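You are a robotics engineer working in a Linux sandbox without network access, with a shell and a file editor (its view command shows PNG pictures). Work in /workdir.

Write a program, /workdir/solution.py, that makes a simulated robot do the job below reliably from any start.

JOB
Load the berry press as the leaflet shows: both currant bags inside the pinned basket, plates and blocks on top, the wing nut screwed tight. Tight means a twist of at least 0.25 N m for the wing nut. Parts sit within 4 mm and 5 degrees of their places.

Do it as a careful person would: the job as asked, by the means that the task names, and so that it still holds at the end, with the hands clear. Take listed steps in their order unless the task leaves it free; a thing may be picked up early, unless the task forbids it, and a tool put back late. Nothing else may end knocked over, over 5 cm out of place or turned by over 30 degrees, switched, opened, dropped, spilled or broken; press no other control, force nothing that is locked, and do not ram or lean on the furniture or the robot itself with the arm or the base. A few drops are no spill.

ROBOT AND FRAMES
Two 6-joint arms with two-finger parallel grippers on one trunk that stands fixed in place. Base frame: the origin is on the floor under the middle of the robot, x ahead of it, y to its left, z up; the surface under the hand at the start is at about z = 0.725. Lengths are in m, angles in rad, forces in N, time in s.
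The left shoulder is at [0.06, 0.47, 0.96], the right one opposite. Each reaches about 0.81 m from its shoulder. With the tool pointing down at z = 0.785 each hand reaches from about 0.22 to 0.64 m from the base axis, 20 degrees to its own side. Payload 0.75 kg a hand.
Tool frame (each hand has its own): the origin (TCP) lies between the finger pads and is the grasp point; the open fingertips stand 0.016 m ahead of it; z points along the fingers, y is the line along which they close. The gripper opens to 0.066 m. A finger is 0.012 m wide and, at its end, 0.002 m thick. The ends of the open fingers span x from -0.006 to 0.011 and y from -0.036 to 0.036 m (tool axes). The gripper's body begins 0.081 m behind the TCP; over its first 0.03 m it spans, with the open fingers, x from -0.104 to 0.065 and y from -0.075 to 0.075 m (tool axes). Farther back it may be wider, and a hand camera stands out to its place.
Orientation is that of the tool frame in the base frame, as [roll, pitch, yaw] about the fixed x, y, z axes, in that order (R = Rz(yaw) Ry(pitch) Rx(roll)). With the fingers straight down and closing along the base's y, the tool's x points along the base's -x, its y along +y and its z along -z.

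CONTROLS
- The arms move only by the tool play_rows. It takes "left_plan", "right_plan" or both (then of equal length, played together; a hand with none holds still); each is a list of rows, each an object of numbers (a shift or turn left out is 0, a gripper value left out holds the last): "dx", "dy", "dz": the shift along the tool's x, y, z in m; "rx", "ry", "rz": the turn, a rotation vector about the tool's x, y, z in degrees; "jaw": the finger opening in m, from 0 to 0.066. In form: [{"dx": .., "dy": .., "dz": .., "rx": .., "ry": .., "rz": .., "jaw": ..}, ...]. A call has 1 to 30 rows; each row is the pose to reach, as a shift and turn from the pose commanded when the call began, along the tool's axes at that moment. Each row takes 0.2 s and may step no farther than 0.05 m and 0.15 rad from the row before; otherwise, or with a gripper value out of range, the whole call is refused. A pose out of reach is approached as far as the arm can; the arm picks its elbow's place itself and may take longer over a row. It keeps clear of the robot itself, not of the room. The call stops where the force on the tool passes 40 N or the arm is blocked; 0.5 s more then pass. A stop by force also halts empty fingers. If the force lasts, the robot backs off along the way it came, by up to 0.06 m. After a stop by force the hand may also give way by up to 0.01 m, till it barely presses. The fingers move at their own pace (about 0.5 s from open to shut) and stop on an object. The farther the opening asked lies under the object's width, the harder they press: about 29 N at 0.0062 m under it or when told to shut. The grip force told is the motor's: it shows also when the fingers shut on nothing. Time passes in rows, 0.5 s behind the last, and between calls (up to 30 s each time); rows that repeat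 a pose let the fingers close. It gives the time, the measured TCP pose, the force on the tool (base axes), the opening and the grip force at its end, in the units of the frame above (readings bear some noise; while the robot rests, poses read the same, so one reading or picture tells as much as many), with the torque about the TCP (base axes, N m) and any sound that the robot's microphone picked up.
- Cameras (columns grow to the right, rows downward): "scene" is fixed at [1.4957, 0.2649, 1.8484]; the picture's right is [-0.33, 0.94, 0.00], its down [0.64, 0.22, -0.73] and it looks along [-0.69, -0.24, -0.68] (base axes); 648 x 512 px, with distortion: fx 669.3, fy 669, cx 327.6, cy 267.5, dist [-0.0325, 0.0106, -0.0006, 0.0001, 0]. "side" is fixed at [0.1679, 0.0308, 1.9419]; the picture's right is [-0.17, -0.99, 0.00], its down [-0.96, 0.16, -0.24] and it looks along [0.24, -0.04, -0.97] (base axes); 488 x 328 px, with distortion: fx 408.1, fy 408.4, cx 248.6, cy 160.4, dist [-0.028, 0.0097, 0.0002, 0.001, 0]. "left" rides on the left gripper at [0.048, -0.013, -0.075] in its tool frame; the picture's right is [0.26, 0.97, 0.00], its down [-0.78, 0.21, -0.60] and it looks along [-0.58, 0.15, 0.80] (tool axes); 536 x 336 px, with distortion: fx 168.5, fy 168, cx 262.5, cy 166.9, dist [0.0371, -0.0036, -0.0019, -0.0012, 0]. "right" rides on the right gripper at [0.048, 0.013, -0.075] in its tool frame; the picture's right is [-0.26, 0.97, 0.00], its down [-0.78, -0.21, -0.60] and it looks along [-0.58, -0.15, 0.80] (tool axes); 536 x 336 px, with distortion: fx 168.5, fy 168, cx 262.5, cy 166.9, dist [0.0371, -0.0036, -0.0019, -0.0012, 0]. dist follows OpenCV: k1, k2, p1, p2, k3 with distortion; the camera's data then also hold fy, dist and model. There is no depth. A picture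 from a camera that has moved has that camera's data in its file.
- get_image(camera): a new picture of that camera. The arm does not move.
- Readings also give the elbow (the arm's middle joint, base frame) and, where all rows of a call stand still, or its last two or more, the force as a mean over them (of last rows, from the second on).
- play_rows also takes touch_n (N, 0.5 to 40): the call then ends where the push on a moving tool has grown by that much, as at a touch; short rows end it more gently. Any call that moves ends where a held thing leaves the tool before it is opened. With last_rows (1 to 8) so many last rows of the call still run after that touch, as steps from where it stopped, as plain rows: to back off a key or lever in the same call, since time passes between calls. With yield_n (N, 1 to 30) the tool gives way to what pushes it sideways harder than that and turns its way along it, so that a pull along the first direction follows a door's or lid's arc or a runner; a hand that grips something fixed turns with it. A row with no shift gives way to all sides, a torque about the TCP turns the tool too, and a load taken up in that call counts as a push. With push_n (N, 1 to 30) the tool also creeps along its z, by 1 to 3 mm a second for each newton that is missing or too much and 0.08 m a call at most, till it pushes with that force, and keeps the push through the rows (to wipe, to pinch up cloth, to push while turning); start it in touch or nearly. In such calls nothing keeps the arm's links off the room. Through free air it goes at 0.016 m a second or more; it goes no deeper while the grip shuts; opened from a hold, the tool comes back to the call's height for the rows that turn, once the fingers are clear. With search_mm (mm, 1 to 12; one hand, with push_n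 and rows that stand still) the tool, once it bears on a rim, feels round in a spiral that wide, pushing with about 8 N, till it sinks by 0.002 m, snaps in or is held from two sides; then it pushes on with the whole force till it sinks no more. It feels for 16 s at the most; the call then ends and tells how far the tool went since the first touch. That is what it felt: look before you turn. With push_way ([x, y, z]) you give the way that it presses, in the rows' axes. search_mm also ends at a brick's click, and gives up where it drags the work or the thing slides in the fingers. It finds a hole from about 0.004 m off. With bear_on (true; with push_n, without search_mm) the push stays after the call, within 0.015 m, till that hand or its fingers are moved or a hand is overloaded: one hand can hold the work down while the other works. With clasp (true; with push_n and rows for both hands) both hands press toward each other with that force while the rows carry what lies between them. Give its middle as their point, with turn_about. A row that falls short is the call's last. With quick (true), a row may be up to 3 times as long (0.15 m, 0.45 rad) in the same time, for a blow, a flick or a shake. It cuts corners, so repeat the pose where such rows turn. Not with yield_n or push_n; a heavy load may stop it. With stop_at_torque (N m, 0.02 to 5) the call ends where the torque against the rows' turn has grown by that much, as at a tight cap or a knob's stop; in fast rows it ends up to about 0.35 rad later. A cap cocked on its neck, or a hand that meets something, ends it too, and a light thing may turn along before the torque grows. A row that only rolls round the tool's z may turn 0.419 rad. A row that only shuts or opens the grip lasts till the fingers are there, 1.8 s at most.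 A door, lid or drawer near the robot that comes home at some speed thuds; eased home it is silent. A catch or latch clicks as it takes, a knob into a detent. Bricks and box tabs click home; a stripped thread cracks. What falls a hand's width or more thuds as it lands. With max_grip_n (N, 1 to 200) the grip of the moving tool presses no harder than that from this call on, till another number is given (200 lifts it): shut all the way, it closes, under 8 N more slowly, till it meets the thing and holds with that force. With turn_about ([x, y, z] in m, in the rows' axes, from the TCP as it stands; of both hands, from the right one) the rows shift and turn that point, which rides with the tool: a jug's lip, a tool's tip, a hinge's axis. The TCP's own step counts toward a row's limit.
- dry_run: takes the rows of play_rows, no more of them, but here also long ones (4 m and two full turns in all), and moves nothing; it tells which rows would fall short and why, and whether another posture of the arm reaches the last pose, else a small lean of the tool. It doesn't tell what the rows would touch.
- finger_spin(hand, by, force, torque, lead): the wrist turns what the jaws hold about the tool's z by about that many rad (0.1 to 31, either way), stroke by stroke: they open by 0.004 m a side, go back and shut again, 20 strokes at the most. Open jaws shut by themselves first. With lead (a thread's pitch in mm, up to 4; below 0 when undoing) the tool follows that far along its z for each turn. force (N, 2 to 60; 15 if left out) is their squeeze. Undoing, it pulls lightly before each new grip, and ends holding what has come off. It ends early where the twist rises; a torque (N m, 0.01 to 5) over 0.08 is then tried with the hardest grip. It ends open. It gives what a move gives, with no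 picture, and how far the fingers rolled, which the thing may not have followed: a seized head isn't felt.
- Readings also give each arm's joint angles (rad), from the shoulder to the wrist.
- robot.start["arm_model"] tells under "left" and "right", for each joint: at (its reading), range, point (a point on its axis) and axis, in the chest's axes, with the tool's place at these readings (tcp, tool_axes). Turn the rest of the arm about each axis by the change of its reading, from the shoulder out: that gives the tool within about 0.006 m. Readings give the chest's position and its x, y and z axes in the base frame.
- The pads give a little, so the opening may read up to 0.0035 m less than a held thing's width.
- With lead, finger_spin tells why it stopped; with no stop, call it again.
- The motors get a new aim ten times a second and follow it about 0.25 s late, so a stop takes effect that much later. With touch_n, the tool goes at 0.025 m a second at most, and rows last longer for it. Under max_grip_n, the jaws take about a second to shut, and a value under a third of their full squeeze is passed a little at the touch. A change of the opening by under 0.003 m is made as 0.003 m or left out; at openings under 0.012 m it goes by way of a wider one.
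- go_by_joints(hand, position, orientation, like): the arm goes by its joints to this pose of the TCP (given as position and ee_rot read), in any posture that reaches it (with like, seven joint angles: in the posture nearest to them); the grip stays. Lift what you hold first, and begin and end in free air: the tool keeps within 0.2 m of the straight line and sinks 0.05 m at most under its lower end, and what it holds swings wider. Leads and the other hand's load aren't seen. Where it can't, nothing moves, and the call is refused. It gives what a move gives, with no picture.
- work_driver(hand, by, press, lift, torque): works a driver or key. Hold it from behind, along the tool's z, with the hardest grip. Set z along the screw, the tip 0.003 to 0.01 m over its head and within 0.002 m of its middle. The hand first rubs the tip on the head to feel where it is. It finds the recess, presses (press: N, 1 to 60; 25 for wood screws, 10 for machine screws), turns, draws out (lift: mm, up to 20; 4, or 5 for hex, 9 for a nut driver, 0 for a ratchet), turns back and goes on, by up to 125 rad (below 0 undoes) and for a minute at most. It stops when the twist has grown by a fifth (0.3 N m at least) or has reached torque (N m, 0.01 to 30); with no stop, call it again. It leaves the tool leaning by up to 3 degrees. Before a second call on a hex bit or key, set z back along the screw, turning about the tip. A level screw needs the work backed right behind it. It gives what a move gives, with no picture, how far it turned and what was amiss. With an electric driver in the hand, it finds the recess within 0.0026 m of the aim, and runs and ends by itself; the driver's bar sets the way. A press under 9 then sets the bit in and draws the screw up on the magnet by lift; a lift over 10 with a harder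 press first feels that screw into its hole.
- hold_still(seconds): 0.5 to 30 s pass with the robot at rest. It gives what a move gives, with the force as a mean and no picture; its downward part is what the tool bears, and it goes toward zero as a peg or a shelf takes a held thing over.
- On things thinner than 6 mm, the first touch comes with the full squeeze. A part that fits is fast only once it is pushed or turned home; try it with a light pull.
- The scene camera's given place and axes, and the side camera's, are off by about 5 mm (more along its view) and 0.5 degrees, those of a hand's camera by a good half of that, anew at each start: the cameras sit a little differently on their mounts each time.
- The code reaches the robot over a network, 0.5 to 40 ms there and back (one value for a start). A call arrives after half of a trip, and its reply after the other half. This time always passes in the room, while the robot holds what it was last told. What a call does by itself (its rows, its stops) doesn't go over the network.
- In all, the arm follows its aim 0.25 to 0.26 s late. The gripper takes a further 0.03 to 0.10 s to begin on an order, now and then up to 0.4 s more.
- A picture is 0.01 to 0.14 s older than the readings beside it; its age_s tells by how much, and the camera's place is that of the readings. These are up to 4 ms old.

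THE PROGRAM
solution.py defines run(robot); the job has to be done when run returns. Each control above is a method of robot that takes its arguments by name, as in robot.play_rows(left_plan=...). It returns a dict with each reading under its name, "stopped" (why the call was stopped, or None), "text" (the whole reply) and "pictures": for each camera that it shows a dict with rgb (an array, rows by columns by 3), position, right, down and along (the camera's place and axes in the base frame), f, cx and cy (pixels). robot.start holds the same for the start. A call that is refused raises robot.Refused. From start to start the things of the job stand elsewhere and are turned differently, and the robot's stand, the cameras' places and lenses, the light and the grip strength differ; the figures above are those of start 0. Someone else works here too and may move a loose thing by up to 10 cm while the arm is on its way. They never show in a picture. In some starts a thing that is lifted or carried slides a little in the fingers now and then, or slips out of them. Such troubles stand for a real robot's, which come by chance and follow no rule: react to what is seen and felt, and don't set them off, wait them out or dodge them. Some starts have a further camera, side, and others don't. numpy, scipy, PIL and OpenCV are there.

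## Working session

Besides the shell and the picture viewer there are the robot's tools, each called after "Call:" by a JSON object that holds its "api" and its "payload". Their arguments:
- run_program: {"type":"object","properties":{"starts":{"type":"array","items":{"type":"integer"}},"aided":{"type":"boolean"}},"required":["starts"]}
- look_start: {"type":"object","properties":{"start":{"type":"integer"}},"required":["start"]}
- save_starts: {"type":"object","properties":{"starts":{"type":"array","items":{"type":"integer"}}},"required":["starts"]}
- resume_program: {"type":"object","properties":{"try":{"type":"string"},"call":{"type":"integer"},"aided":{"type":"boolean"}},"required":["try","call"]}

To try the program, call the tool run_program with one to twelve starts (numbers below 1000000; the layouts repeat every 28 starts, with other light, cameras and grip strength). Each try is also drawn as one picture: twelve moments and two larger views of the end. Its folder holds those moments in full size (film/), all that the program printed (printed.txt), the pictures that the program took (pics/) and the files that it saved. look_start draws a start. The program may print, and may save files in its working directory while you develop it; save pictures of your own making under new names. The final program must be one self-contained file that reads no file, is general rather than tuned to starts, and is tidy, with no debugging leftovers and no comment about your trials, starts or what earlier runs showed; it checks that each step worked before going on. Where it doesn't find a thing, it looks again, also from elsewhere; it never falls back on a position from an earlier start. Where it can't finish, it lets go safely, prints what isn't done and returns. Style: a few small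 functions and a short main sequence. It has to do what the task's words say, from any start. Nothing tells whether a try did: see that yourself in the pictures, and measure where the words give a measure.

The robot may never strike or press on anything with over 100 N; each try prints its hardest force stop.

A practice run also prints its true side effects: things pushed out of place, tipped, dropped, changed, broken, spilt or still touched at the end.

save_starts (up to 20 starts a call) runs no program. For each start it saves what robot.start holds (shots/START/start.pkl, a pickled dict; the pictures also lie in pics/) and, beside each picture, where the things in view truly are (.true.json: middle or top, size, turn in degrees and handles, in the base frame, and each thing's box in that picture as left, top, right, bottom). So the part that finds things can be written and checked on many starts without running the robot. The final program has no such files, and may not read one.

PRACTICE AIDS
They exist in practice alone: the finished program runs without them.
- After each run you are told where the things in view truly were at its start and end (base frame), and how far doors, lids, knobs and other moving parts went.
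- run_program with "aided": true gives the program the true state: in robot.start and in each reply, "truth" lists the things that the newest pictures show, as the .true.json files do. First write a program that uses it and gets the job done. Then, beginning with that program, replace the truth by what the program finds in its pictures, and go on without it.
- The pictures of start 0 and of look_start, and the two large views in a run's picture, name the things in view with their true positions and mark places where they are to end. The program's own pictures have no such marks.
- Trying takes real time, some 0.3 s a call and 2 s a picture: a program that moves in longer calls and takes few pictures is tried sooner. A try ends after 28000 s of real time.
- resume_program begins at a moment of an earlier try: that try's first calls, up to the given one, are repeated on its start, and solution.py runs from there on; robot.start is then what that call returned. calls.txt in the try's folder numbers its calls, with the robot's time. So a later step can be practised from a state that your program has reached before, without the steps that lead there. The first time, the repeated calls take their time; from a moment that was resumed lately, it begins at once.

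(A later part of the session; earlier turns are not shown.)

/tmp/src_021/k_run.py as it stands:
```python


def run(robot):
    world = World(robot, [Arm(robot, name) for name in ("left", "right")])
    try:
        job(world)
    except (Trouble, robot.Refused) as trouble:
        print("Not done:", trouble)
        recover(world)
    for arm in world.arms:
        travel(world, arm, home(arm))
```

```bash
cd /workdir; cat src/h_move.py src/i_job.py src/k_run.py
```

```text
# ---------------------------------------------------------------- finding and carrying

SURVEY = ((.47, .03), (.27, .06), (.27, .38), (.42, .36), (.56, .38), (.7, .4), (.64, .14))
# The way into a seat, in mm: heights over the seat and distances kept from the spindle. The points in the air
# tell how well to hit them; at those inside the part may catch; trim is how well it should stand in the end.
Way = namedtuple("Way", "over inside trim")
HALF_IN = ((62, 0), (40, 0), (16, 2), (-3, 2), (-2, -1))
WAYS_IN = dict(bag=Way(((90, 14, 6), (28, 3, 3), (13, 1, 1.5)), ((-2, 0),), 2),
               black=Way(((108, 3, 5), (82, 0, 1.5)), HALF_IN, np.inf),
               green=Way(((110, 5, 4), (82, 0, 1.5)), HALF_IN, np.inf),
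               pin=Way(((62, 0, 3), (46, 0, 1.2)), ((33, 0), (18, 0), (-3, 0)), np.inf),
               plate=Way(((62, 12, 5), (43, 2, 3), (33, 0, 1.2)), ((21, 0), (9, 0), (-4, 0)), 1.2),
               block=Way(((38, 10, 5), (21, 1, 3), (11, 0, 1.2)), ((-3, 0),), 1),
               nut=Way(((28, 0, 3), (12, 0, 1)), ((-3, 0),), np.inf))
ONTO_TABLE = Way(((30, 0, 9), (10, 0, 6)), ((-2, 0),), np.inf)


def look_at(world, point, distance, arms=None, anew=(), yaw=0.0):
    arm = view_of(world, np.array(point), distance, arms, yaw)
    return arm and world.look(arm, anew)


def survey(world):
    """Looks over the table with both hands' cameras, till all parts are found."""
    for arm in world.arms:
        arm.jump(home(arm))
    for arm, (x, y) in product(world.arms, SURVEY):
        look_at(world, (x, y * arm.side, TABLE), .3, [arm])
    search(world, *COUNTS)
    points = np.concatenate([apply(t.T, t.mesh.cloud)[:, :2] for t in world.known() if t.loose])
    world.extent = points.min(0), points.max(0)
    return True


def search(world, *urgent):
    """Looks for missing things where they are suspected, and for the urgent kinds all over the table."""
    spots, seen = [(x + more, y + more, TABLE) for more in (0, .06) for y in (.1, .3, .5, -.1, -.3, -.5)
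                   for x in (.25, .37, .49, .61, .73)], []
    while wanted := {t.kind for t in world.missing() if t.loose}:
        hints = [hint for hint in world.hints if hint.kind in wanted and not world.taken(hint.spot)
                 and all(norm(hint.spot - spot) > .03 for spot in seen)]
        if hints and len(seen) < 15:
            seen.append(max(hints, key=attrgetter("weight")).spot)
            look_at(world, seen[-1], .2)
        elif spots and wanted & set(urgent):
            look_at(world, spots.pop(0), .25, yaw=.6 * (-1) ** len(spots))
        else:
            break
    world.hints = [hint for hint in world.hints if hint.kind in wanted and hint.weight == LAST_SEEN]


def at_hand(world, kind):
    """The things of a kind that are not in their places yet. If none is known, it is searched for."""
    for urgent in ((), (kind,)):
        search(world, *urgent)
        if found := [t for t in world.known(kind) if t not in world.placed.values()]:
            return found
    raise Failure(f"the {kind} is not to be found")


def confirm(world, thing):
    """Makes sure that the last picture showed a loose thing where it was thought to be."""
    if thing.T is not None and thing.loose and (thing.fit or 0) < .55 * GOOD_FIT[thing.kind]:
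        world.lose(thing, thing.middle)
    if thing.T is None:
        raise Trouble(f"the {thing.kind} is not where it was")


def inspect(world, thing):
    """Looks at a thing from near by, and makes sure of its pose."""
    look_at(world, thing.middle, .11 + thing.mesh.radius, anew=[thing])
    confirm(world, thing)


def take(world, move):
    """Brings the fingers round a thing, looking twice on the way, and shuts them on it."""
    arm, thing, grasp = move.arm, move.thing, move.grasp
    arm.jaw = min(grasp.width + move.spare, OPEN)
    start = thing.T
    thing.mishaps.append(grasp.tool)  # Until the move has come to a good end.
    travel(world, arm, shift(z=.05) @ start @ grasp.tool)
    for height in (.018, -.0015 * (thing.kind != "pin")):  # Round a lying pin, the fingers just clear the table.
        world.look(arm)
        confirm(world, thing)
        if norm(gap(thing.T, start)[:3]) > .012:
            raise Trouble(f"the {thing.kind} has shifted")
        arm.line(shift(z=height) @ thing.T @ grasp.tool, free=height > 0)
    if norm(gap(arm.true, thing.T @ grasp.tool)[:3]) > .006:
        raise Trouble(f"the fingers did not get round the {thing.kind}")
    arm.grip(0)
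    if not -.007 < arm.width - grasp.width < .005 + .007 * grasp.rough:
        raise Trouble(f"the {thing.kind} is not well between the fingers")
    arm.load, arm.source, arm.in_hand, arm.imprint = thing, thing.T, inv(arm.true) @ thing.T, None
    world.unseat(thing)


def gauge_pin(world, arm, goal):
    """A pin may swing between the fingers, which shows only at its tip. Looks at that before three backgrounds."""
    degrees, scores = np.arange(-40, 41), 0
    swings = np.array([pose(PAD) @ turn(y=angle * DEG) @ pose(-PAD) for angle in degrees])
    for height in (120, 95, 70):
        travel(world, arm, shift(z=height * MM) @ goal(height) @ inv(arm.in_hand))
        view = world.look(arm)
        scores += tip_scores(view, arm.true @ swings @ arm.in_hand) / 3
    if scores.max() > scores[abs(degrees) < 4].max() + .15:
        arm.in_hand = swings[scores.argmax()] @ arm.in_hand
        arm.load.T = arm.true @ arm.in_hand
        if not options(world, arm.load, [goal(0)], False, [present_grasp(arm)], [arm]):
            raise Trouble("the pin has swung between the fingers")


class Descent:
    """A load on its way down. For each height (mm) on the way, goal gives the pose that it is to end in."""

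    def __init__(self, world, arm, goal):
        self.world, self.arm, self.goal, self.held = world, arm, goal, None

    def tool(self, height, out):
        """The tool's pose with the load that high over its goal, and that much farther from the spindle."""
        T = shift(z=height * MM) @ self.goal(height)
        if out:
            away = (apply(T, self.arm.load.mesh.middle[None])[0] - self.world.press.T[:3, 3])[:2]
            T = shift(*away / norm(away) * out * MM) @ T
        return T @ inv(self.arm.in_hand)

    def miss(self, height, out):
        """How far (mm) each point of the load's foot is from where it should be."""
        foot = apply(self.arm.in_hand, self.arm.load.mesh.foot)
        return (apply(self.arm.true, foot) - apply(self.tool(height, out), foot)) / MM

    def height(self):
        return self.miss(0, 0)[:, 2].mean()

    def watch(self):
        self.world.look(self.arm)
        if self.held is not None and norm(gap(self.arm.in_hand, self.held)[3:]) > 10 * DEG:
            raise Trouble(f"the {self.arm.load.kind} has turned between the fingers")

    def steer(self, height, out, tolerance):
        """Moves and looks by turns, till the load is at a point of the way."""
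        for attempt in range(5):
            if norm(self.miss(height, out) * [1, 1, .3 * (height > 0)], axis=1).max() < tolerance * (1 + attempt / 4):
                break
            self.arm.line(self.tool(height, out), .012, free=height > 0)
            self.watch()

    def slide(self, height, out):
        """Goes on to a point of the way, with ever wider wiggles while the load catches. Tells whether it got there."""
        for reach in (0, 1.5, 2.5, 3.5):
            if reach > 2:
                self.arm.imprint = None
                self.steer(self.height() + 5, out, 1.5)
            aim = self.tool(height, out)
            self.arm.follow(straight(self.arm.true, aim, .01) + wiggle(aim, reach), free=False)
            self.watch()
            if self.miss(max(height, 0), out)[:, 2].max() < 4 + (height > 0) + reach / 2:
                return True
        return False


def lower(world, arm, goal, way):
    """Leads the load along a way down to its goal. Tells whether it got down."""
    descent = Descent(world, arm, goal)
    if norm((apply(arm.true, HAND) - apply(descent.tool(0, 0), HAND))[:, :2], axis=1).max() > .025:
        travel(world, arm, descent.tool(*way.over[0][:2]))
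        world.look(arm)
        if way is not ONTO_TABLE:
            confirm(world, world.press)
    if way is not ONTO_TABLE:
        descent.held = arm.in_hand
    for point in [point for point in way.over[:-1] if point[0] < descent.height() + 15] + [way.over[-1]]:
        descent.steer(*point)
    if not all(descent.slide(*point) for point in way.inside):
        return descent.height() < 6
    descent.steer(-1, 0, way.trim)
    return True


def let_go(world, arm):
    """Opens the fingers as far as there is room, and draws the hand up."""
    thing, terrain = arm.load, Terrain(world, [arm.load])
    arm.load = None
    openings = [o for o in arm.width + MM * np.array([22, 17, 13, 10])
                if terrain.room(apply(arm.true, hand_points(o)), .006) > .003]
    arm.grip(max(openings + [arm.width + .006, .014]))
    if thing:
        world.loosen(thing, thing.T, spread(1.5, 2))
    arm.line(shift(z=.05) @ arm.true, free=False)


def carry(world, move):
    """Takes a thing and sets it down, in its seat or on the table."""
    arm, thing, seat = move.arm, move.thing, move.seat
    take(world, move)
    arm.line(shift(z=.03) @ arm.true)
    world.look(arm)
    goal, way = (partial(seat_pose, world, seat), WAYS_IN[thing.kind]) if seat else (lambda _: move.where, ONTO_TABLE)
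    if seat and thing.kind == "pin":
        gauge_pin(world, arm, goal)
    if not lower(world, arm, goal, way):
        raise Trouble(f"the {thing.kind} does not go down into its place")
    if seat:
        world.placed[seat.kind, seat.side] = thing
        world.press.loose = thing.loose = False
    thing.mishaps.pop()
    let_go(world, arm)
    world.look(arm)


def recover(world):
    """After trouble: sets a load that is still held down on the table, and clears the hands."""
    for arm in world.arms:
        thing = arm.load
        if thing and arm.width < EMPTY:
            world.lose(thing, np.r_[arm.true[:2, 3], TABLE])
            arm.load = None
        elif thing:
            spot = stopover(world, thing, [Option(0, arm, present_grasp(arm), None, TIGHT_SPARE)]).where
            lower(world, arm, lambda _: arm.source if spot is None else spot, ONTO_TABLE)
        if arm.true[2, 3] < TABLE + .25:
            let_go(world, arm)
        arm.load = None


# ---------------------------------------------------------------- the job

SNUG, TIGHT = .16, .55  # Readings in N m, with an allowance for the friction in the wrist.
LONGEST_LEAD = .04  # How far the command may run ahead of the soft arm when it pulls.


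def look_over(world):
    """Looks at the parts on the press from two sides. Gives, for each one in sight, how well it fits at best."""
    arm, fits = min(world.arms, key=lambda arm: norm((arm.true - world.press.T)[:2, 3])), {}
    for thing in world.placed.values():
        world.loosen(thing, thing.T, spread(1, 1), thing.T @ pose(thing.mesh.middle))
    for yaw in (-.8, .8):
        view = look_at(world, world.press.T[:3, 3] + [0, 0, .12], .13, [arm], yaw=yaw)
        for bag in world.known("bag") if view and ("green", 1) not in world.placed else ():
            if not bag.loose and bag.fit is not None and bag.fit < .5 * GOOD_FIT["bag"]:  # A half may have shoved it.
                world.refit(arm, view, bag, bag.T @ pose(bag.mesh.middle), (0, 0, 1), spread((8, 8, 1), (1, 1, 3)))
        fits.update({t: max(t.fit, fits.get(t, 0)) for t in world.placed.values() if t.fit is not None})
    return fits


def correction(world):
    """Checks the parts that went in last. Gives the move to seat one anew that sits badly, if it can be taken."""
    fits, latest = look_over(world), max((kind for kind, _ in world.placed), key=list(SIDES).index)
    for side in SIDES[latest]:
        thing = world.placed.get((latest, side))
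        if thing in fits and fits[thing] < .05:
            world.lose(thing, thing.middle)
            raise Trouble(f"the {latest} is not in its place")
        if thing and thing.corrections < 2 and misfit(world, latest, side) > 1:
            move = plan(world, thing, seats(latest, [side]))
            if move.thing:
                print(f"The {latest} sits badly and is taken again.")
                thing.corrections += 1
                return move


def next_move(world):
    """The move that brings the next part into its place, or to where it can be taken there. None if all are in."""
    for kind in SIDES:
        if free := seats(kind, [side for side in SIDES[kind] if (kind, side) not in world.placed]):
            thing = min(at_hand(world, kind), key=lambda t: plan(world, t, free).cost)
            inspect(world, thing)
            move = plan(world, thing, free)
            if move.thing is None:
                raise Trouble(f"no way to bring the {kind} to its place")
            return move


def install(world):
    """One step of loading the press. Tells whether all parts are in."""
    if not world.placed and not fetch_press(world):
        return False
    move = world.placed and correction(world) or next_move(world)
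    if move:
        carry(world, move)
    return not move


def fork(arm, nut, yaw, height=0.0):
    """The tool's pose with the open fingers astride the nut's hub, leaning as far as the arm's reach demands."""
    x, y, _ = nut.T[:3, 3] - arm.shoulder
    lean = max(1 - .55 / norm((x, y)), 0) / arm.hand
    return pose(nut.T[:3, 3] + [0, 0, .02 + height]) @ turn(lean * y, -lean * x) @ turn(z=yaw) @ DOWN @ pose(-PAD)


def twist(arm, nut, yaw, end):
    """Turns the fork to a heading, in small steps once the nut resists. Tells whether it bears a firm twist."""
    torques = [0]
    while yaw > end and min(torques[-2:]) < TIGHT:
        yaw -= (0 if torques[-1] > TIGHT else 2 if max(torques[-4:]) > SNUG else 6) * DEG
        arm.follow([fork(arm, nut, yaw)], False)
        torques.append(arm.reply[arm.name + "_ft_torque"][2])
    return min(torques[-2:]) >= TIGHT


def screw(world):
    """Turns the nut on by half a turn: the open fingers push its wings round. Tells whether it is tight."""
    nut = world.placed["nut", 0]
    arm = min(world.arms, key=lambda arm: norm((nut.T[:3, 3] - arm.shoulder)[:2]))
    spin, yaw = min(((arm.joints(fork(arm, nut, yaw))[5] + 2.7) % (2 * np.pi) - 2.7, yaw)
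                    for yaw in heading(nut.T) + np.array([0, np.pi]))
    arm.jaw = .05
    travel(world, arm, fork(arm, nut, yaw, .033))
    world.look(arm)
    arm.line(fork(arm, nut, yaw), free=False)
    if arm.true[2, 3] > fork(arm, nut, yaw)[2, 3] + .008:
        nut.T = nut.T @ turn(z=90 * DEG)
        raise Trouble("the fingers did not get down between the nut's wings")
    world.tight = twist(arm, nut, yaw, yaw + spin - 2.5)
    yaw = heading(arm.true @ DOWN)
    nut.T = flat(*nut.T[:2, 3], yaw + 59 * DEG, nut.T[2, 3] - .8 * MM)
    world.loosen(nut, nut.T, spread((0, 0, 1), (0, 0, 3)))
    clear = fork(arm, nut, yaw + .5)
    arm.follow(straight(arm.true, clear) + straight(clear, shift(z=.033) @ clear), False)
    world.look(arm)
    return world.tight


def persist(world, step, limit):
    """Repeats a step until it tells that it is through, clearing the hands after each trouble."""
    troubles = 0
    for _ in range(limit):
        try:
            if troubles:
                recover(world)
            if step(world):
                return
            troubles = 0
        except (Trouble, world.robot.Refused) as trouble:
            troubles += 1
            if troubles > 7:
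                raise Failure(trouble)
            print("Trying again:", trouble)
    raise Failure(f"the step '{step.__name__}' does not come to an end")


def in_the_way(world, spot):
    """The things that the press would meet on its way to a spot, and points that cover this way."""
    press = world.press
    outline = apply(press.T, press.mesh.cloud[::25])[:, :2]
    swept = np.concatenate([outline + (spot - press.T[:2, 3]) * t for t in np.linspace(.2, 1, 6)])
    tree = cKDTree(swept)
    return [t for t in world.known() if t is not press
            and tree.query(apply(t.T, t.mesh.cloud[::5])[:, :2], distance_upper_bound=.02)[0].min() < .014], swept


def best_spot(world):
    """Where the press should stand for both arms to work on it, weighed against the effort of getting it there."""
    here = world.press.T[:2, 3]

    def cost(spot):
        far = np.array([norm(spot - arm.shoulder[:2]) for arm in world.arms])
        effort = 0
        if spot is not here:
            blockers = in_the_way(world, spot)[0]
            effort = .7 + 4 * norm(spot - here) + sum(1 if t.kind in GRASPS else np.inf for t in blockers)
        return (((far - .58).clip(0) / .045) ** 2).sum() + (max(far.min() - .575, 0) / .02) ** 2 + effort

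    nearest = max(world.extent[0][0] + .065, .37)
    others = [np.array([nearest + x, y]) for x in np.arange(0, .12, .02) for y in np.arange(-.1, .09, .02)]
    return min([here] + others, key=cost)


def drag(world, spot):
    """Pinches the tray's rim and pulls the press along the table."""
    press = world.press
    way = inv(press.T)[:2, :2] @ (spot - press.T[:2, 3])
    angle = np.arctan2(-way[0], way[1]) / DEG
    rim = [(x, y, z, a, ((a - angle) / 8) ** 2) for x, y, z, a, _ in on_arc(98, 43, angle + np.arange(-15, 16, 5), 1)]
    picks = options(world, press, [press.T], True, grasps(4, rim, range(-40, 41, 10), (-16, -8, 0, 8, 16)))
    ahead = shift(*spot - press.T[:2, 3]) @ press.T
    pick = min(picks, key=lambda o: o.cost + posture_cost(o.arm, ahead @ o.grasp.tool), default=None)
    if pick is None:
        raise Trouble("the press is out of reach")
    arm = pick.arm
    take(world, Move(0, press, arm, pick.grasp, pick.spare, None, None))
    goal, arm.load, lead = arm.true, None, 0
    for _ in range(25):
        start, rest = arm.true, spot - world.press.T[:2, 3]
        if norm(rest) < .012 or arm.width < .0005 or arm.margin(start) < 0:
            break
        goal[:2, 3] = start[:2, 3] + rest / norm(rest) * (min(norm(rest), .02) + lead)
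        arm.line(goal, .01, free=False)
        gained = (arm.true - start)[:2, 3]
        if lead == LONGEST_LEAD and norm(gained) < .003:
            break
        lead, press.T = min(norm((goal - arm.true)[:2, 3]), LONGEST_LEAD), shift(*gained) @ press.T
        world.loosen(press, press.T, spread((4, 4, 0), (0, 0, 5)))
        world.look(arm)
    arm.jump(arm.read)
    press.mishaps.pop()
    let_go(world, arm)


def hemmed_in(world, spot):
    """The parts that could not be taken any more once the basket stands at a spot."""
    later, yaw = copy(world), heading(world.press.T)
    later.things = press, black, green = [copy(t) for t in world.things if t.kind in ("press", "black", "green")]
    press.T, black.T, green.T = flat(*spot, yaw), flat(*spot, yaw, FLOOR), flat(*spot, yaw + np.pi, FLOOR)
    return [t for t in world.known("pin", "plate", "block", "nut")
            if norm(t.middle[:2] - spot) < .2 and not options(later, t, [t.T], True)]


def put_aside(world, thing, keep_out):
    inspect(world, thing)
    move = stopover(world, thing, options(world, thing, [thing.T], True), keep_out=keep_out)
    if move.thing is None:
        raise Trouble(f"no room to put the {thing.kind} aside")
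    carry(world, move)


def orient(world):
    """Looks round the press till the spout shows, since the tray looks much the same from six sides."""
    for yaw, (x, y), arm in product((0, 1.2), ((-.1, 0), (0, -.1), (0, .1), (.1, 0)), world.arms):
        view = look_at(world, world.press.middle + [x, y, 0], .22, [arm], yaw=yaw)
        angle = view and world.spout_heading(arm, view)
        if angle is not None:
            world.put(world.press, flat(*world.press.T[:2, 3], angle), ON_TABLE)
            return world.update(arm, view)
    raise Trouble("the spout is not to be seen")


def fetch_press(world):
    """One step toward having the press where both arms reach it. Tells whether it is there."""
    press, = at_hand(world, "press")
    inspect(world, press)
    spot = best_spot(world)
    there = norm(spot - press.T[:2, 3]) < .02
    blockers, swept = in_the_way(world, spot)
    blockers = ([] if there else blockers) + hemmed_in(world, spot)
    if blockers:
        put_aside(world, blockers[0], np.r_[swept, spot + 1.3 * (swept[-len(swept) // 6:] - spot)])
    elif there:
        orient(world)
    else:
        drag(world, spot)
    return there and not blockers


def verify(world):
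    """Has a last look at the loaded press, and tells what is amiss."""
    look_over(world)
    for kind, side in world.placed:
        if kind != "nut" and misfit(world, kind, side) > 1.5:
            print(f"Not sure that the {kind} sits well.")
    if world.placed["nut", 0].T[2, 3] > THREAD - 7 * MM:
        print("Not done: the nut is tight, but not down on the blocks.")
    return True


def withdraw(world):
    recover(world)
    for arm in world.arms:
        travel(world, arm, home(arm))
    return True


def run(robot):
    world = World(robot, [Arm(robot, name) for name in ("left", "right")])
    try:
        persist(world, survey, 3)
        persist(world, install, 50)
        persist(world, screw, 24)
        persist(world, verify, 3)
    except Exception as failure:
        left = [kind for kind in SIDES for side in SIDES[kind] if (kind, side) not in world.placed]
        print(f"Not done: {failure}. Still to go in: {', '.join(left) or 'nothing'}. Nut tight: {world.tight}.")
    with suppress(Exception):
        persist(world, withdraw, 3)
```

```bash
cd /workdir; du -sh runs/* | sort -h | tail -8; cat src/[a-k]_*.py > solution.py; python dev/unused.py; python -m pyflakes solution.py 2>&1 | head; awk 'length>120' solution.py | wc -l; wc solution.py; cp solution.py backup/final_039.py; rm -rf backup/src_039; cp -r src backup/src_039; df -h /workdir | tail -1; cat dev/fin.py
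```

```text
755M	runs/038_start272
789M	runs/038_start264
798M	runs/038_start266
798M	runs/038_start271
810M	runs/038_start269
824M	runs/038_start268
843M	runs/038_start263
851M	runs/038_start267
120 0 1829
python3.13: No module named pyflakes
0
 1828 11894 90322 solution.py
/dev/vda        252G   11G   71G  14% /
from rep import *
import sys,glob
def rel(TT):
    P=[T for k,T,_ in TT if k=='press']
    if not P: return 'no press'
    out=[]
    for k,T,t in sorted(TT,key=lambda x:list(COUNTS).index(x[0])):
        R=inv(P[0])@T
        if k in('press','leaflet','holder') or norm(R[:2,3])>.1: continue
        y=(t['yaw']-heading(P[0])/DEG+90)%180-90
        c=apply(inv(P[0]),np.array([t['centre']]))[0]*1000
        out.append(f"{k[:3]}({R[0,3]*1000:.0f},{R[1,3]*1000:.0f},{c[2]:.0f};{y:.0f},{t.get('tilt',0):.0f})")
    return ' '.join(out)
if __name__=='__main__':
    run=sys.argv[1]
    ns=sorted(int(f[-7:-4]) for f in glob.glob(f'runs/{run}/dbg/*.pkl'))
    for n in ([int(a) for a in sys.argv[2:]] or ns[-1:]):
        d=pickle.load(open(f'runs/{run}/dbg/{n:03d}.pkl','rb')); print(n,rel(true_things(d['truth'])))
```

```bash
cd /workdir; for r in runs/038_*; do if [ "$r" != "runs/038_start274" ]; then rm -rf $r/pics $r/dbg $r/*.pkl; fi; done; du -sh runs; ls runs/038_start274 | head -30; ls runs | grep -E "201|274"
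```

```text
822M	runs
calls.txt
dbg
film
film.png
forces.txt
log.txt
printed.txt
solution.py
state_101.pkl
state_126.pkl
state_174.pkl
state_194.pkl
state_31.pkl
state_54.pkl
state_72.pkl
029_start201
030_start201
038_start274
```

Call:
{"api": "run_program", "payload": {"starts": [275,276,277,278,279,280,281,282,283,284,285,286], "aided": false}}

```text
start 275: the program ran to its end; ended at 1555 s after 1037 calls; force stops 0; side effects: none; picture: runs/039_start275/film.png
truly, at the start (base frame, m): berry press middle [0.471, -0.009, 0.812], turned -87.0 degrees; black-banded basket half middle [0.591, 0.241, 0.775], turned -76.0 degrees; green-banded basket half middle [0.345, 0.218, 0.775], turned 145.0 degrees; currant bag middle [0.691, -0.283, 0.761], turned 41.0 degrees; pressing plate middle [0.513, -0.381, 0.742], turned 13.0 degrees; pressing block middle [0.281, -0.09, 0.737], turned 157.0 degrees; locking pin middle [0.29, 0.367, 0.733], turned 129.0 degrees; currant bag middle [0.442, -0.21, 0.761], turned 81.0 degrees; pressing plate middle [0.56, -0.227, 0.742], turned 175.0 degrees; pressing block middle [0.332, -0.353, 0.737], turned -109.0 degrees; locking pin middle [0.71, 0.356, 0.733], turned -75.0 degrees; wing nut middle [0.505, 0.397, 0.745], turned -95.0 degrees; pin holder middle [0.39, 0.385, 0.742], turned 0.0 degrees
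truly, at the end (base frame, m): berry press middle [0.383, 0.028, 0.812], turned -81.0 degrees; black-banded basket half middle [0.42, 0.033, 0.809], turned -81.0 degrees; green-banded basket half middle [0.364, 0.024, 0.809], turned 99.0 degrees; currant bag middle [0.424, 0.035, 0.795], turned -81.0 degrees; pressing plate middle [0.362, 0.024, 0.848], turned 99.0 degrees; pressing block middle [0.387, 0.049, 0.871], turned -79.0 degrees; locking pin middle [0.404, -0.047, 0.848], turned 66.0 degrees; currant bag middle [0.359, 0.023, 0.795], turned 99.0 degrees; pressing plate middle [0.424, 0.034, 0.848], turned -81.0 degrees; pressing block middle [0.396, 0.008, 0.871], turned 100.0 degrees; locking pin middle [0.38, 0.104, 0.848], turned 3.0 degrees; wing nut middle [0.392, 0.03, 0.902], turned 73.0 degrees; pin holder middle [0.39, 0.385, 0.742], turned 0.0 degrees

start 276: the program ran to its end; ended at 1900 s after 1179 calls; force stops 0; side effects: none; picture: runs/039_start276/film.png
truly, at the start (base frame, m): berry press middle [0.484, 0.034, 0.812], turned -91.0 degrees; black-banded basket half middle [0.66, 0.369, 0.775], turned 100.0 degrees; green-banded basket half middle [0.48, 0.205, 0.775], turned -176.0 degrees; currant bag middle [0.555, -0.227, 0.761], turned 92.0 degrees; pressing plate middle [0.588, -0.392, 0.742], turned -59.0 degrees; pressing block middle [0.417, -0.445, 0.737], turned 103.0 degrees; locking pin middle [0.348, 0.459, 0.733], turned -79.0 degrees; currant bag middle [0.415, -0.187, 0.761], turned 158.0 degrees; pressing plate middle [0.281, -0.128, 0.742], turned 164.0 degrees; pressing block middle [0.326, -0.36, 0.737], turned 127.0 degrees; locking pin middle [0.344, 0.247, 0.733], turned -79.0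 degrees; wing nut middle [0.507, 0.38, 0.745], turned -92.0 degrees; pin holder middle [0.39, 0.385, 0.742], turned 0.0 degrees; leaflet middle [0.713, -0.047, 0.858], turned -90.0 degrees
truly, at the end (base frame, m): berry press middle [0.385, -0.008, 0.812], turned -98.0 degrees; black-banded basket half middle [0.424, -0.013, 0.809], turned -98.0 degrees; green-banded basket half middle [0.367, -0.005, 0.809], turned 82.0 degrees; currant bag middle [0.363, -0.003, 0.795], turned 81.0 degrees; pressing plate middle [0.428, -0.013, 0.848], turned -98.0 degrees; pressing block middle [0.394, -0.029, 0.871], turned -99.0 degrees; locking pin middle [0.384, -0.085, 0.848], turned 47.0 degrees; currant bag middle [0.427, -0.014, 0.795], turned -99.0 degrees; pressing plate middle [0.365, -0.003, 0.848], turned 81.0 degrees; pressing block middle [0.4, 0.013, 0.871], turned -100.0 degrees; locking pin middle [0.405, 0.068, 0.848], turned 17.0 degrees; wing nut middle [0.394, -0.009, 0.902], turned -110.0 degrees; pin holder middle [0.39, 0.385, 0.742], turned 0.0 degrees
Trying again: the left arm was stopped: stopped in row 5 (left hand): the held thing left the tool; the commanded pose is now the measured one

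start 277: the program ran to its end; ended at 1507 s after 1031 calls; force stops 0; side effects: none; picture: runs/039_start277/film.png
truly, at the start (base frame, m): berry press middle [0.424, 0.011, 0.812], turned -90.0 degrees; black-banded basket half middle [0.536, 0.242, 0.775], turned 79.0 degrees; green-banded basket half middle [0.341, 0.218, 0.775], turned -20.0 degrees; currant bag middle [0.679, -0.322, 0.761], turned -168.0 degrees; pressing plate middle [0.576, -0.259, 0.742], turned 95.0 degrees; pressing block middle [0.39, -0.156, 0.737], turned 116.0 degrees; locking pin middle [0.291, 0.336, 0.733], turned 66.0 degrees; currant bag middle [0.452, -0.269, 0.761], turned -92.0 degrees; pressing plate middle [0.35, -0.366, 0.742], turned 169.0 degrees; pressing block middle [0.295, -0.15, 0.737], turned -178.0 degrees; locking pin middle [0.386, 0.323, 0.733], turned -94.0 degrees; wing nut middle [0.548, 0.407, 0.745], turned -134.0 degrees; pin holder middle [0.39, 0.385, 0.742], turned 0.0 degrees
truly, at the end (base frame, m): berry press middle [0.384, 0.009, 0.812], turned -85.0 degrees; black-banded basket half middle [0.421, 0.012, 0.809], turned -85.0 degrees; green-banded basket half middle [0.365, 0.008, 0.809], turned 95.0 degrees; currant bag middle [0.361, 0.007, 0.795], turned 96.0 degrees; pressing plate middle [0.362, 0.008, 0.848], turned 95.0 degrees; pressing block middle [0.395, -0.009, 0.871], turned 96.0 degrees; locking pin middle [0.386, 0.086, 0.848], turned 1.0 degrees; currant bag middle [0.424, 0.013, 0.795], turned -85.0 degrees; pressing plate middle [0.425, 0.014, 0.848], turned -85.0 degrees; pressing block middle [0.389, 0.031, 0.871], turned 95.0 degrees; locking pin middle [0.4, -0.066, 0.848], turned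 61.0 degrees; wing nut middle [0.393, 0.01, 0.902], turned -102.0 degrees; pin holder middle [0.39, 0.385, 0.742], turned 0.0 degrees

start 278: the program ran to its end; ended at 1669 s after 1132 calls; force stops 0; side effects: none; picture: runs/039_start278/film.png
truly, at the start (base frame, m): berry press middle [0.49, -0.057, 0.812], turned -98.0 degrees; black-banded basket half middle [0.482, 0.159, 0.775], turned 158.0 degrees; green-banded basket half middle [0.309, 0.189, 0.775], turned -90.0 degrees; currant bag middle [0.664, -0.138, 0.761], turned -95.0 degrees; pressing plate middle [0.511, -0.282, 0.742], turned 64.0 degrees; pressing block middle [0.529, -0.411, 0.737], turned -63.0 degrees; locking pin middle [0.333, 0.319, 0.733], turned 84.0 degrees; currant bag middle [0.356, -0.336, 0.761], turned -104.0 degrees; pressing plate middle [0.673, -0.41, 0.742], turned 156.0 degrees; pressing block middle [0.311, -0.164, 0.737], turned 103.0 degrees; locking pin middle [0.319, 0.361, 0.733], turned -169.0 degrees; wing nut middle [0.636, 0.424, 0.745], turned 175.0 degrees; pin holder middle [0.44, 0.335, 0.742], turned 0.0 degrees
truly, at the end (base frame, m): berry press middle [0.389, 0.006, 0.812], turned -103.0 degrees; black-banded basket half middle [0.426, -0.003, 0.809], turned -103.0 degrees; green-banded basket half middle [0.37, 0.01, 0.809], turned 77.0 degrees; currant bag middle [0.43, -0.001, 0.795], turned -103.0 degrees; pressing plate middle [0.367, 0.011, 0.848], turned 78.0 degrees; pressing block middle [0.394, -0.015, 0.871], turned -100.0 degrees; locking pin middle [0.416, 0.079, 0.848], turned -13.0 degrees; currant bag middle [0.368, 0.011, 0.795], turned 79.0 degrees; pressing plate middle [0.43, -0.001,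 0.848], turned -102.0 degrees; pressing block middle [0.402, 0.025, 0.871], turned 78.0 degrees; locking pin middle [0.381, -0.071, 0.848], turned 77.0 degrees; wing nut middle [0.399, 0.004, 0.902], turned 94.0 degrees; pin holder middle [0.44, 0.335, 0.742], turned 0.0 degrees
The bag sits badly and is taken again.

start 279: the program ran to its end; ended at 1857 s after 1170 calls; force stops 1, the hardest at 40 N; side effects: none; picture: runs/039_start279/film.png
truly, at the start (base frame, m): berry press middle [0.415, -0.14, 0.812], turned -1.0 degrees; black-banded basket half middle [0.479, 0.083, 0.775], turned 115.0 degrees; green-banded basket half middle [0.339, 0.08, 0.775], turned 91.0 degrees; currant bag middle [0.49, -0.575, 0.761], turned -155.0 degrees; pressing plate middle [0.628, -0.383, 0.742], turned 93.0 degrees; pressing block middle [0.243, -0.053, 0.737], turned -73.0 degrees; locking pin middle [0.501, 0.226, 0.733], turned 32.0 degrees; currant bag middle [0.265, -0.495, 0.761], turned 132.0 degrees; pressing plate middle [0.407, -0.406, 0.742], turned -17.0 degrees; pressing block middle [0.228, -0.191, 0.737], turned 36.0 degrees; locking pin middle [0.312, 0.208, 0.733], turned -113.0 degrees; wing nut middle [0.486, 0.349, 0.745], turned -129.0 degrees; pin holder middle [0.34, 0.285, 0.742], turned 0.0 degrees; leaflet middle [0.704, -0.035, 0.858], turned -97.0 degrees
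truly, at the end (base frame, m): berry press middle [0.374, -0.03, 0.812], turned -4.0 degrees; black-banded basket half middle [0.377, 0.008, 0.809], turned -4.0 degrees; green-banded basket half middle [0.374, -0.049, 0.809], turned 176.0 degrees; currant bag middle [0.376, 0.012, 0.795], turned -3.0 degrees; pressing plate middle [0.377, 0.011, 0.848], turned -5.0 degrees; pressing block middle [0.396, -0.021, 0.871], turned 178.0 degrees; locking pin middle [0.452, -0.026, 0.848], turned 11.0 degrees; currant bag middle [0.374, -0.052, 0.795], turned 177.0 degrees; pressing plate middle [0.374, -0.051, 0.848], turned 175.0 degrees; pressing block middle [0.355, -0.019, 0.871], turned -2.0 degrees; locking pin middle [0.299, -0.014, 0.848], turned 80.0 degrees; wing nut middle [0.375, -0.02, 0.902], turned 77.0 degrees; pin holder middle [0.34, 0.285, 0.742], turned 0.0 degrees
Trying again: the left arm was stopped: the fingers are empty
Trying again: the right arm was stopped: stopped in row 6 (right hand): the force on the tool passed its limit at 40 N (the readings are from after the stop); the commanded pose is now the measured one

start 280: the program ran to its end; ended at 2006 s after 1253 calls; force stops 0; side effects: none; picture: runs/039_start280/film.png
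truly, at the start (base frame, m): berry press middle [0.551, -0.1, 0.812], turned -90.0 degrees; black-banded basket half middle [0.61, 0.106, 0.775], turned -90.0 degrees; green-banded basket half middle [0.483, 0.11, 0.775], turned 81.0 degrees; currant bag middle [0.653, -0.367, 0.761], turned -13.0 degrees; pressing plate middle [0.753, -0.478, 0.742], turned -63.0 degrees; pressing block middle [0.442, -0.258, 0.737], turned -126.0 degrees; locking pin middle [0.384, 0.198, 0.733], turned 11.0 degrees; currant bag middle [0.384, -0.152, 0.761], turned 90.0 degrees; pressing plate middle [0.547, -0.343, 0.742], turned -97.0 degrees; pressing block middle [0.403, -0.335, 0.737], turned -89.0 degrees; locking pin middle [0.596, 0.251, 0.733], turned 90.0 degrees; wing nut middle [0.472, 0.419, 0.745], turned -24.0 degrees; pin holder middle [0.49, 0.285, 0.742], turned 0.0 degrees
truly, at the end (base frame, m): berry press middle [0.421, -0.015, 0.812], turned -98.0 degrees; black-banded basket half middle [0.459, -0.02, 0.809], turned -98.0 degrees; green-banded basket half middle [0.403, -0.012, 0.809], turned 82.0 degrees; currant bag middle [0.399, -0.011, 0.795], turned 82.0 degrees; pressing plate middle [0.463, -0.021, 0.848], turned -98.0 degrees; pressing block middle [0.429, -0.037, 0.871], turned -98.0 degrees; locking pin middle [0.442, 0.06, 0.848], turned -34.0 degrees; currant bag middle [0.463, -0.02, 0.795], turned -98.0 degrees; pressing plate middle [0.4, -0.01, 0.848], turned 82.0 degrees; pressing block middle [0.435, 0.005, 0.871], turned 81.0 degrees; locking pin middle [0.42, -0.093, 0.848], turned -132.0 degrees; wing nut middle [0.431, -0.017, 0.902], turned 128.0 degrees; pin holder middle [0.49, 0.285, 0.742], turned 0.0 degrees
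Trying again: the right arm was stopped: stopped in row 5 (right hand): the held thing left the tool; the commanded pose is now the measured one
Trying again: the pin has shifted
Trying again: the left arm was stopped: stopped in row 9 (left hand): the held thing left the tool; the commanded pose is now the measured one
Trying again: the left arm was stopped: stopped in row 5 (left hand): the held thing left the tool; the commanded pose is now the measured one

start 281: the program ran to its end; ended at 1686 s after 1097 calls; force stops 0; side effects: none; picture: runs/039_start281/film.png
truly, at the start (base frame, m): berry press middle [0.434, -0.083, 0.812], turned -102.0 degrees; black-banded basket half middle [0.402, 0.119, 0.775], turned 165.0 degrees; green-banded basket half middle [0.503, 0.314, 0.775], turned -22.0 degrees; currant bag middle [0.277, -0.477, 0.761], turned 150.0 degrees; pressing plate middle [0.456, -0.339, 0.742], turned 92.0 degrees; pressing block middle [0.39, -0.502, 0.737], turned -21.0 degrees; locking pin middle [0.217, 0.237, 0.733], turned 141.0 degrees; currant bag middle [0.35, -0.26, 0.761], turned 159.0 degrees; pressing plate middle [0.57, -0.454, 0.742], turned -134.0 degrees; pressing block middle [0.242, -0.112, 0.737], turned 122.0 degrees; locking pin middle [0.593, 0.104, 0.733], turned -169.0 degrees; wing nut middle [0.283, 0.39, 0.745], turned 126.0 degrees; pin holder middle [0.34, 0.285, 0.742], turned 0.0 degrees; leaflet middle [0.731, -0.114, 0.858], turned -90.0 degrees
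truly, at the end (base frame, m): berry press middle [0.381, -0.032, 0.812], turned -104.0 degrees; black-banded basket half middle [0.418, -0.04, 0.809], turned -104.0 degrees; green-banded basket half middle [0.363, -0.027, 0.809], turned 75.0 degrees; currant bag middle [0.359, -0.026, 0.795], turned 76.0 degrees; pressing plate middle [0.422, -0.041, 0.848], turned -104.0 degrees; pressing block middle [0.395, -0.012, 0.871], turned 76.0 degrees; locking pin middle [0.372, -0.108, 0.848], turned 42.0 degrees; currant bag middle [0.423, -0.042, 0.795], turned -104.0 degrees; pressing plate middle [0.36, -0.025, 0.848], turned 75.0 degrees; pressing block middle [0.387, -0.053, 0.871], turned 77.0 degrees; locking pin middle [0.409, 0.041, 0.848], turned -17.0 degrees; wing nut middle [0.391, -0.035, 0.902], turned -110.0 degrees; pin holder middle [0.34, 0.285, 0.742], turned 0.0 degrees
Trying again: the right arm was stopped: stopped in row 21 (right hand): the held thing left the tool; the commanded pose is now the measured one

start 282: the program ran to its end; ended at 1874 s after 1214 calls; force stops 0; side effects: none; picture: runs/039_start282/film.png
truly, at the start (base frame, m): berry press middle [0.555, -0.106, 0.812], turned -98.0 degrees; black-banded basket half middle [0.587, 0.092, 0.775], turned -159.0 degrees; green-banded basket half middle [0.435, 0.124, 0.775], turned 87.0 degrees; currant bag middle [0.533, -0.337, 0.761], turned -107.0 degrees; pressing plate middle [0.466, -0.501, 0.742], turned 86.0 degrees; pressing block middle [0.344, 0.065, 0.737], turned 2.0 degrees; locking pin middle [0.472, 0.379, 0.733], turned -77.0 degrees; currant bag middle [0.751, -0.326, 0.761], turned 0.0 degrees; pressing plate middle [0.413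, -0.346, 0.742], turned 179.0 degrees; pressing block middle [0.629, -0.447, 0.737], turned -172.0 degrees; locking pin middle [0.619, 0.192, 0.733], turned 110.0 degrees; wing nut middle [0.327, 0.3, 0.745], turned -159.0 degrees; pin holder middle [0.44, 0.285, 0.742], turned 0.0 degrees
truly, at the end (base frame, m): berry press middle [0.366, -0.058, 0.812], turned -105.0 degrees; black-banded basket half middle [0.403, -0.068, 0.809], turned -105.0 degrees; green-banded basket half middle [0.348, -0.053, 0.809], turned 75.0 degrees; currant bag middle [0.345, -0.052, 0.795], turned 76.0 degrees; pressing plate middle [0.407, -0.068, 0.848], turned -106.0 degrees; pressing block middle [0.371, -0.08, 0.871], turned 76.0 degrees; locking pin middle [0.395, 0.014, 0.848], turned 14.0 degrees; currant bag middle [0.408, -0.07, 0.795], turned -105.0 degrees; pressing plate middle [0.345, -0.053, 0.848], turned 75.0 degrees; pressing block middle [0.383, -0.04, 0.871], turned -102.0 degrees; locking pin middle [0.355, -0.135, 0.848], turned 40.0 degrees; wing nut middle [0.375, -0.06, 0.902], turned -87.0 degrees; pin holder middle [0.44, 0.285, 0.742], turned 0.0 degrees
The bag sits badly and is taken again.
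The bag sits badly and is taken again.

start 283: the program ran to its end; ended at 1518 s after 1023 calls; force stops 0; side effects: none; picture: runs/039_start283/film.png
truly, at the start (base frame, m): berry press middle [0.451, -0.05, 0.812], turned -90.0 degrees; black-banded basket half middle [0.519, 0.19, 0.775], turned -98.0 degrees; green-banded basket half middle [0.286, 0.367, 0.775], turned 85.0 degrees; currant bag middle [0.678, -0.275, 0.761], turned 102.0 degrees; pressing plate middle [0.557, -0.336, 0.742], turned -72.0 degrees; pressing block middle [0.553, -0.206, 0.737], turned 67.0 degrees; locking pin middle [0.303, 0.211, 0.733], turned 156.0 degrees; currant bag middle [0.337, -0.218, 0.761], turned -46.0 degrees; pressing plate middle [0.431, -0.349, 0.742], turned -84.0 degrees; pressing block middle [0.333, -0.322, 0.737], turned 57.0 degrees; locking pin middle [0.338, 0.113, 0.733], turned -173.0 degrees; wing nut middle [0.642, 0.308, 0.745], turned 9.0 degrees; pin holder middle [0.39, 0.335, 0.742], turned 0.0 degrees; leaflet middle [0.764, 0.038, 0.858], turned -88.0 degrees
truly, at the end (base frame, m): berry press middle [0.394, 0.0, 0.812], turned -90.0 degrees; black-banded basket half middle [0.432, 0.001, 0.809], turned -90.0 degrees; green-banded basket half middle [0.374, 0.0, 0.809], turned 89.0 degrees; currant bag middle [0.438, 0.001, 0.795], turned -91.0 degrees; pressing plate middle [0.435, 0.002, 0.848], turned -90.0 degrees; pressing block middle [0.404, -0.02, 0.871], turned 92.0 degrees; locking pin middle [0.404, 0.077, 0.848], turned 7.0 degrees; currant bag middle [0.371, 0.0, 0.795], turned 89.0 degrees; pressing plate middle [0.371, -0.001, 0.848], turned 89.0 degrees; pressing block middle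 [0.403, 0.022, 0.871], turned -87.0 degrees; locking pin middle [0.403, -0.076, 0.848], turned 73.0 degrees; wing nut middle [0.404, 0.0, 0.902], turned -111.0 degrees; pin holder middle [0.39, 0.335, 0.742], turned 0.0 degrees
Trying again: the nut has shifted

start 284: the program ran to its end; ended at 1701 s after 1120 calls; force stops 0; side effects: none; picture: runs/039_start284/film.png
truly, at the start (base frame, m): berry press middle [0.543, -0.108, 0.812], turned -100.0 degrees; black-banded basket half middle [0.599, 0.214, 0.775], turned -11.0 degrees; green-banded basket half middle [0.384, 0.117, 0.775], turned -51.0 degrees; currant bag middle [0.684, -0.381, 0.761], turned -3.0 degrees; pressing plate middle [0.569, -0.341, 0.742], turned 105.0 degrees; pressing block middle [0.342, -0.196, 0.737], turned 115.0 degrees; locking pin middle [0.585, 0.374, 0.733], turned -66.0 degrees; currant bag middle [0.351, -0.322, 0.761], turned -92.0 degrees; pressing plate middle [0.389, -0.507, 0.742], turned -131.0 degrees; pressing block middle [0.467, -0.335, 0.737], turned 155.0 degrees; locking pin middle [0.316, 0.272, 0.733], turned 46.0 degrees; wing nut middle [0.431, 0.389, 0.745], turned 15.0 degrees; pin holder middle [0.44, 0.285, 0.742], turned 0.0 degrees
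truly, at the end (base frame, m): berry press middle [0.393, 0.009, 0.812], turned -108.0 degrees; black-banded basket half middle [0.43, -0.003, 0.809], turned -108.0 degrees; green-banded basket half middle [0.375, 0.016, 0.809], turned 72.0 degrees; currant bag middle [0.371, 0.016, 0.795], turned 73.0 degrees; pressing plate middle [0.434, -0.004, 0.848], turned -108.0 degrees; pressing block middle [0.411, 0.026, 0.871], turned -110.0 degrees; locking pin middle [0.378, -0.066, 0.848], turned 71.0 degrees; currant bag middle [0.434, -0.003, 0.795], turned -108.0 degrees; pressing plate middle [0.373, 0.018, 0.848], turned 71.0 degrees; pressing block middle [0.398, -0.014, 0.871], turned -108.0 degrees; locking pin middle [0.426, 0.079, 0.848], turned -1.0 degrees; wing nut middle [0.402, 0.006, 0.902], turned -67.0 degrees; pin holder middle [0.44, 0.285, 0.742], turned 0.0 degrees
Trying again: the right arm was stopped: stopped in row 19 (right hand): the held thing left the tool; the commanded pose is now the measured one
Trying again: the nut is not where it was

start 285: the program ran to its end; ended at 930 s after 386 calls; force stops 2, the hardest at 40 N; side effects: none; picture: runs/039_start285/film.png
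truly, at the start (base frame, m): berry press middle [0.45, -0.1, 0.812], turned -90.0 degrees; black-banded basket half middle [0.48, 0.113, 0.775], turned 76.0 degrees; green-banded basket half middle [0.32, 0.13, 0.775], turned -45.0 degrees; currant bag middle [0.572, -0.316, 0.761], turned -89.0 degrees; pressing plate middle [0.27, -0.24, 0.742], turned -87.0 degrees; pressing block middle [0.282, -0.064, 0.737], turned 11.0 degrees; locking pin middle [0.35, 0.373, 0.733], turned 50.0 degrees; currant bag middle [0.441, -0.283, 0.761], turned 139.0 degrees; pressing plate middle [0.493, -0.44, 0.742], turned -3.0 degrees; pressing block middle [0.316, -0.447, 0.737], turned 55.0 degrees; locking pin middle [0.623, 0.38, 0.733], turned -71.0 degrees; wing nut middle [0.489, 0.28, 0.745], turned -79.0 degrees; pin holder middle [0.39, 0.285, 0.742], turned 0.0 degrees
truly, at the end (base frame, m): berry press middle [0.422, -0.034, 0.812], turned -104.0 degrees; black-banded basket half middle [0.46, -0.044, 0.809], turned -104.0 degrees; green-banded basket half middle [0.336, 0.107, 0.762], turned -71.0 degrees; currant bag middle [0.4, -0.03, 0.795], turned 77.0 degrees; pressing plate middle [0.27, -0.24, 0.742], turned -87.0 degrees; pressing block middle [0.282, -0.064, 0.737], turned 11.0 degrees; locking pin middle [0.35, 0.373, 0.733], turned 50.0 degrees; currant bag middle [0.464, -0.043, 0.795], turned -103.0 degrees; pressing plate middle [0.493, -0.44, 0.742], turned -3.0 degrees; pressing block middle [0.316, -0.447, 0.737], turned 55.0 degrees; locking pin middle [0.623, 0.38, 0.733], turned -71.0 degrees; wing nut middle [0.489, 0.28, 0.745], turned -79.0 degrees; pin holder middle [0.39, 0.285, 0.742], turned 0.0 degrees
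Trying again: the right arm was stopped: stopped in row 8 (right hand): the force on the tool passed its limit at 40 N (the readings are from after the stop); the commanded pose is now the measured one
Trying again: the right arm was stopped: stopped in row 9 (right hand): the force on the tool passed its limit at 40 N (the readings are from after the stop); the commanded pose is now the measured one
Trying again: the right arm was stopped: stopped in row 5 (right hand): the held thing left the tool; the commanded pose is now the measured one
Not done: the green is not to be found. Still to go in: green, pin, pin, plate, plate, block, block, nut. Nut tight: False.

start 286: the program ran to its end; ended at 1795 s after 1150 calls; force stops 0; side effects: none; picture: runs/039_start286/film.png
truly, at the start (base frame, m): berry press middle [0.468, -0.111, 0.812], turned 93.0 degrees; black-banded basket half middle [0.566, 0.154, 0.775], turned -89.0 degrees; green-banded basket half middle [0.387, 0.097, 0.775], turned 165.0 degrees; currant bag middle [0.628, -0.295, 0.761], turned -7.0 degrees; pressing plate middle [0.651, -0.434, 0.742], turned -150.0 degrees; pressing block middle [0.339, -0.296, 0.737], turned 66.0 degrees; locking pin middle [0.343, 0.346, 0.733], turned -14.0 degrees; currant bag middle [0.52, -0.289, 0.761], turned 93.0 degrees; pressing plate middle [0.438, -0.474, 0.742], turned 98.0 degrees; pressing block middle [0.321, -0.426, 0.737], turned -1.0 degrees; locking pin middle [0.332, 0.211, 0.733], turned -86.0 degrees; wing nut middle [0.604, 0.377, 0.745], turned 59.0 degrees; pin holder middle [0.44, 0.285, 0.742], turned 0.0 degrees
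truly, at the end (base frame, m): berry press middle [0.38, -0.059, 0.812], turned 91.0 degrees; black-banded basket half middle [0.342, -0.059, 0.809], turned 91.0 degrees; green-banded basket half middle [0.399, -0.059, 0.809], turned -90.0 degrees; currant bag middle [0.339, -0.06, 0.795], turned 91.0 degrees; pressing plate middle [0.402, -0.057, 0.848], turned -89.0 degrees; pressing block middle [0.372, -0.037, 0.871], turned 93.0 degrees; locking pin middle [0.37, 0.018, 0.848], turned -7.0 degrees; currant bag middle [0.401, -0.058, 0.795], turned -90.0 degrees; pressing plate middle [0.339, -0.059, 0.848], turned 90.0 degrees; pressing block middle [0.372, -0.079, 0.871], turned -87.0 degrees; locking pin middle [0.371, -0.136, 0.848], turned 126.0 degrees; wing nut middle [0.37, -0.059, 0.902], turned -105.0 degrees; pin holder middle [0.44, 0.285, 0.742], turned 0.0 degrees
Trying again: the black is not where it was
Trying again: the left arm was stopped: stopped in row 11 (left hand): the held thing left the tool; the commanded pose is now the measured one
The block sits badly and is taken again.
```

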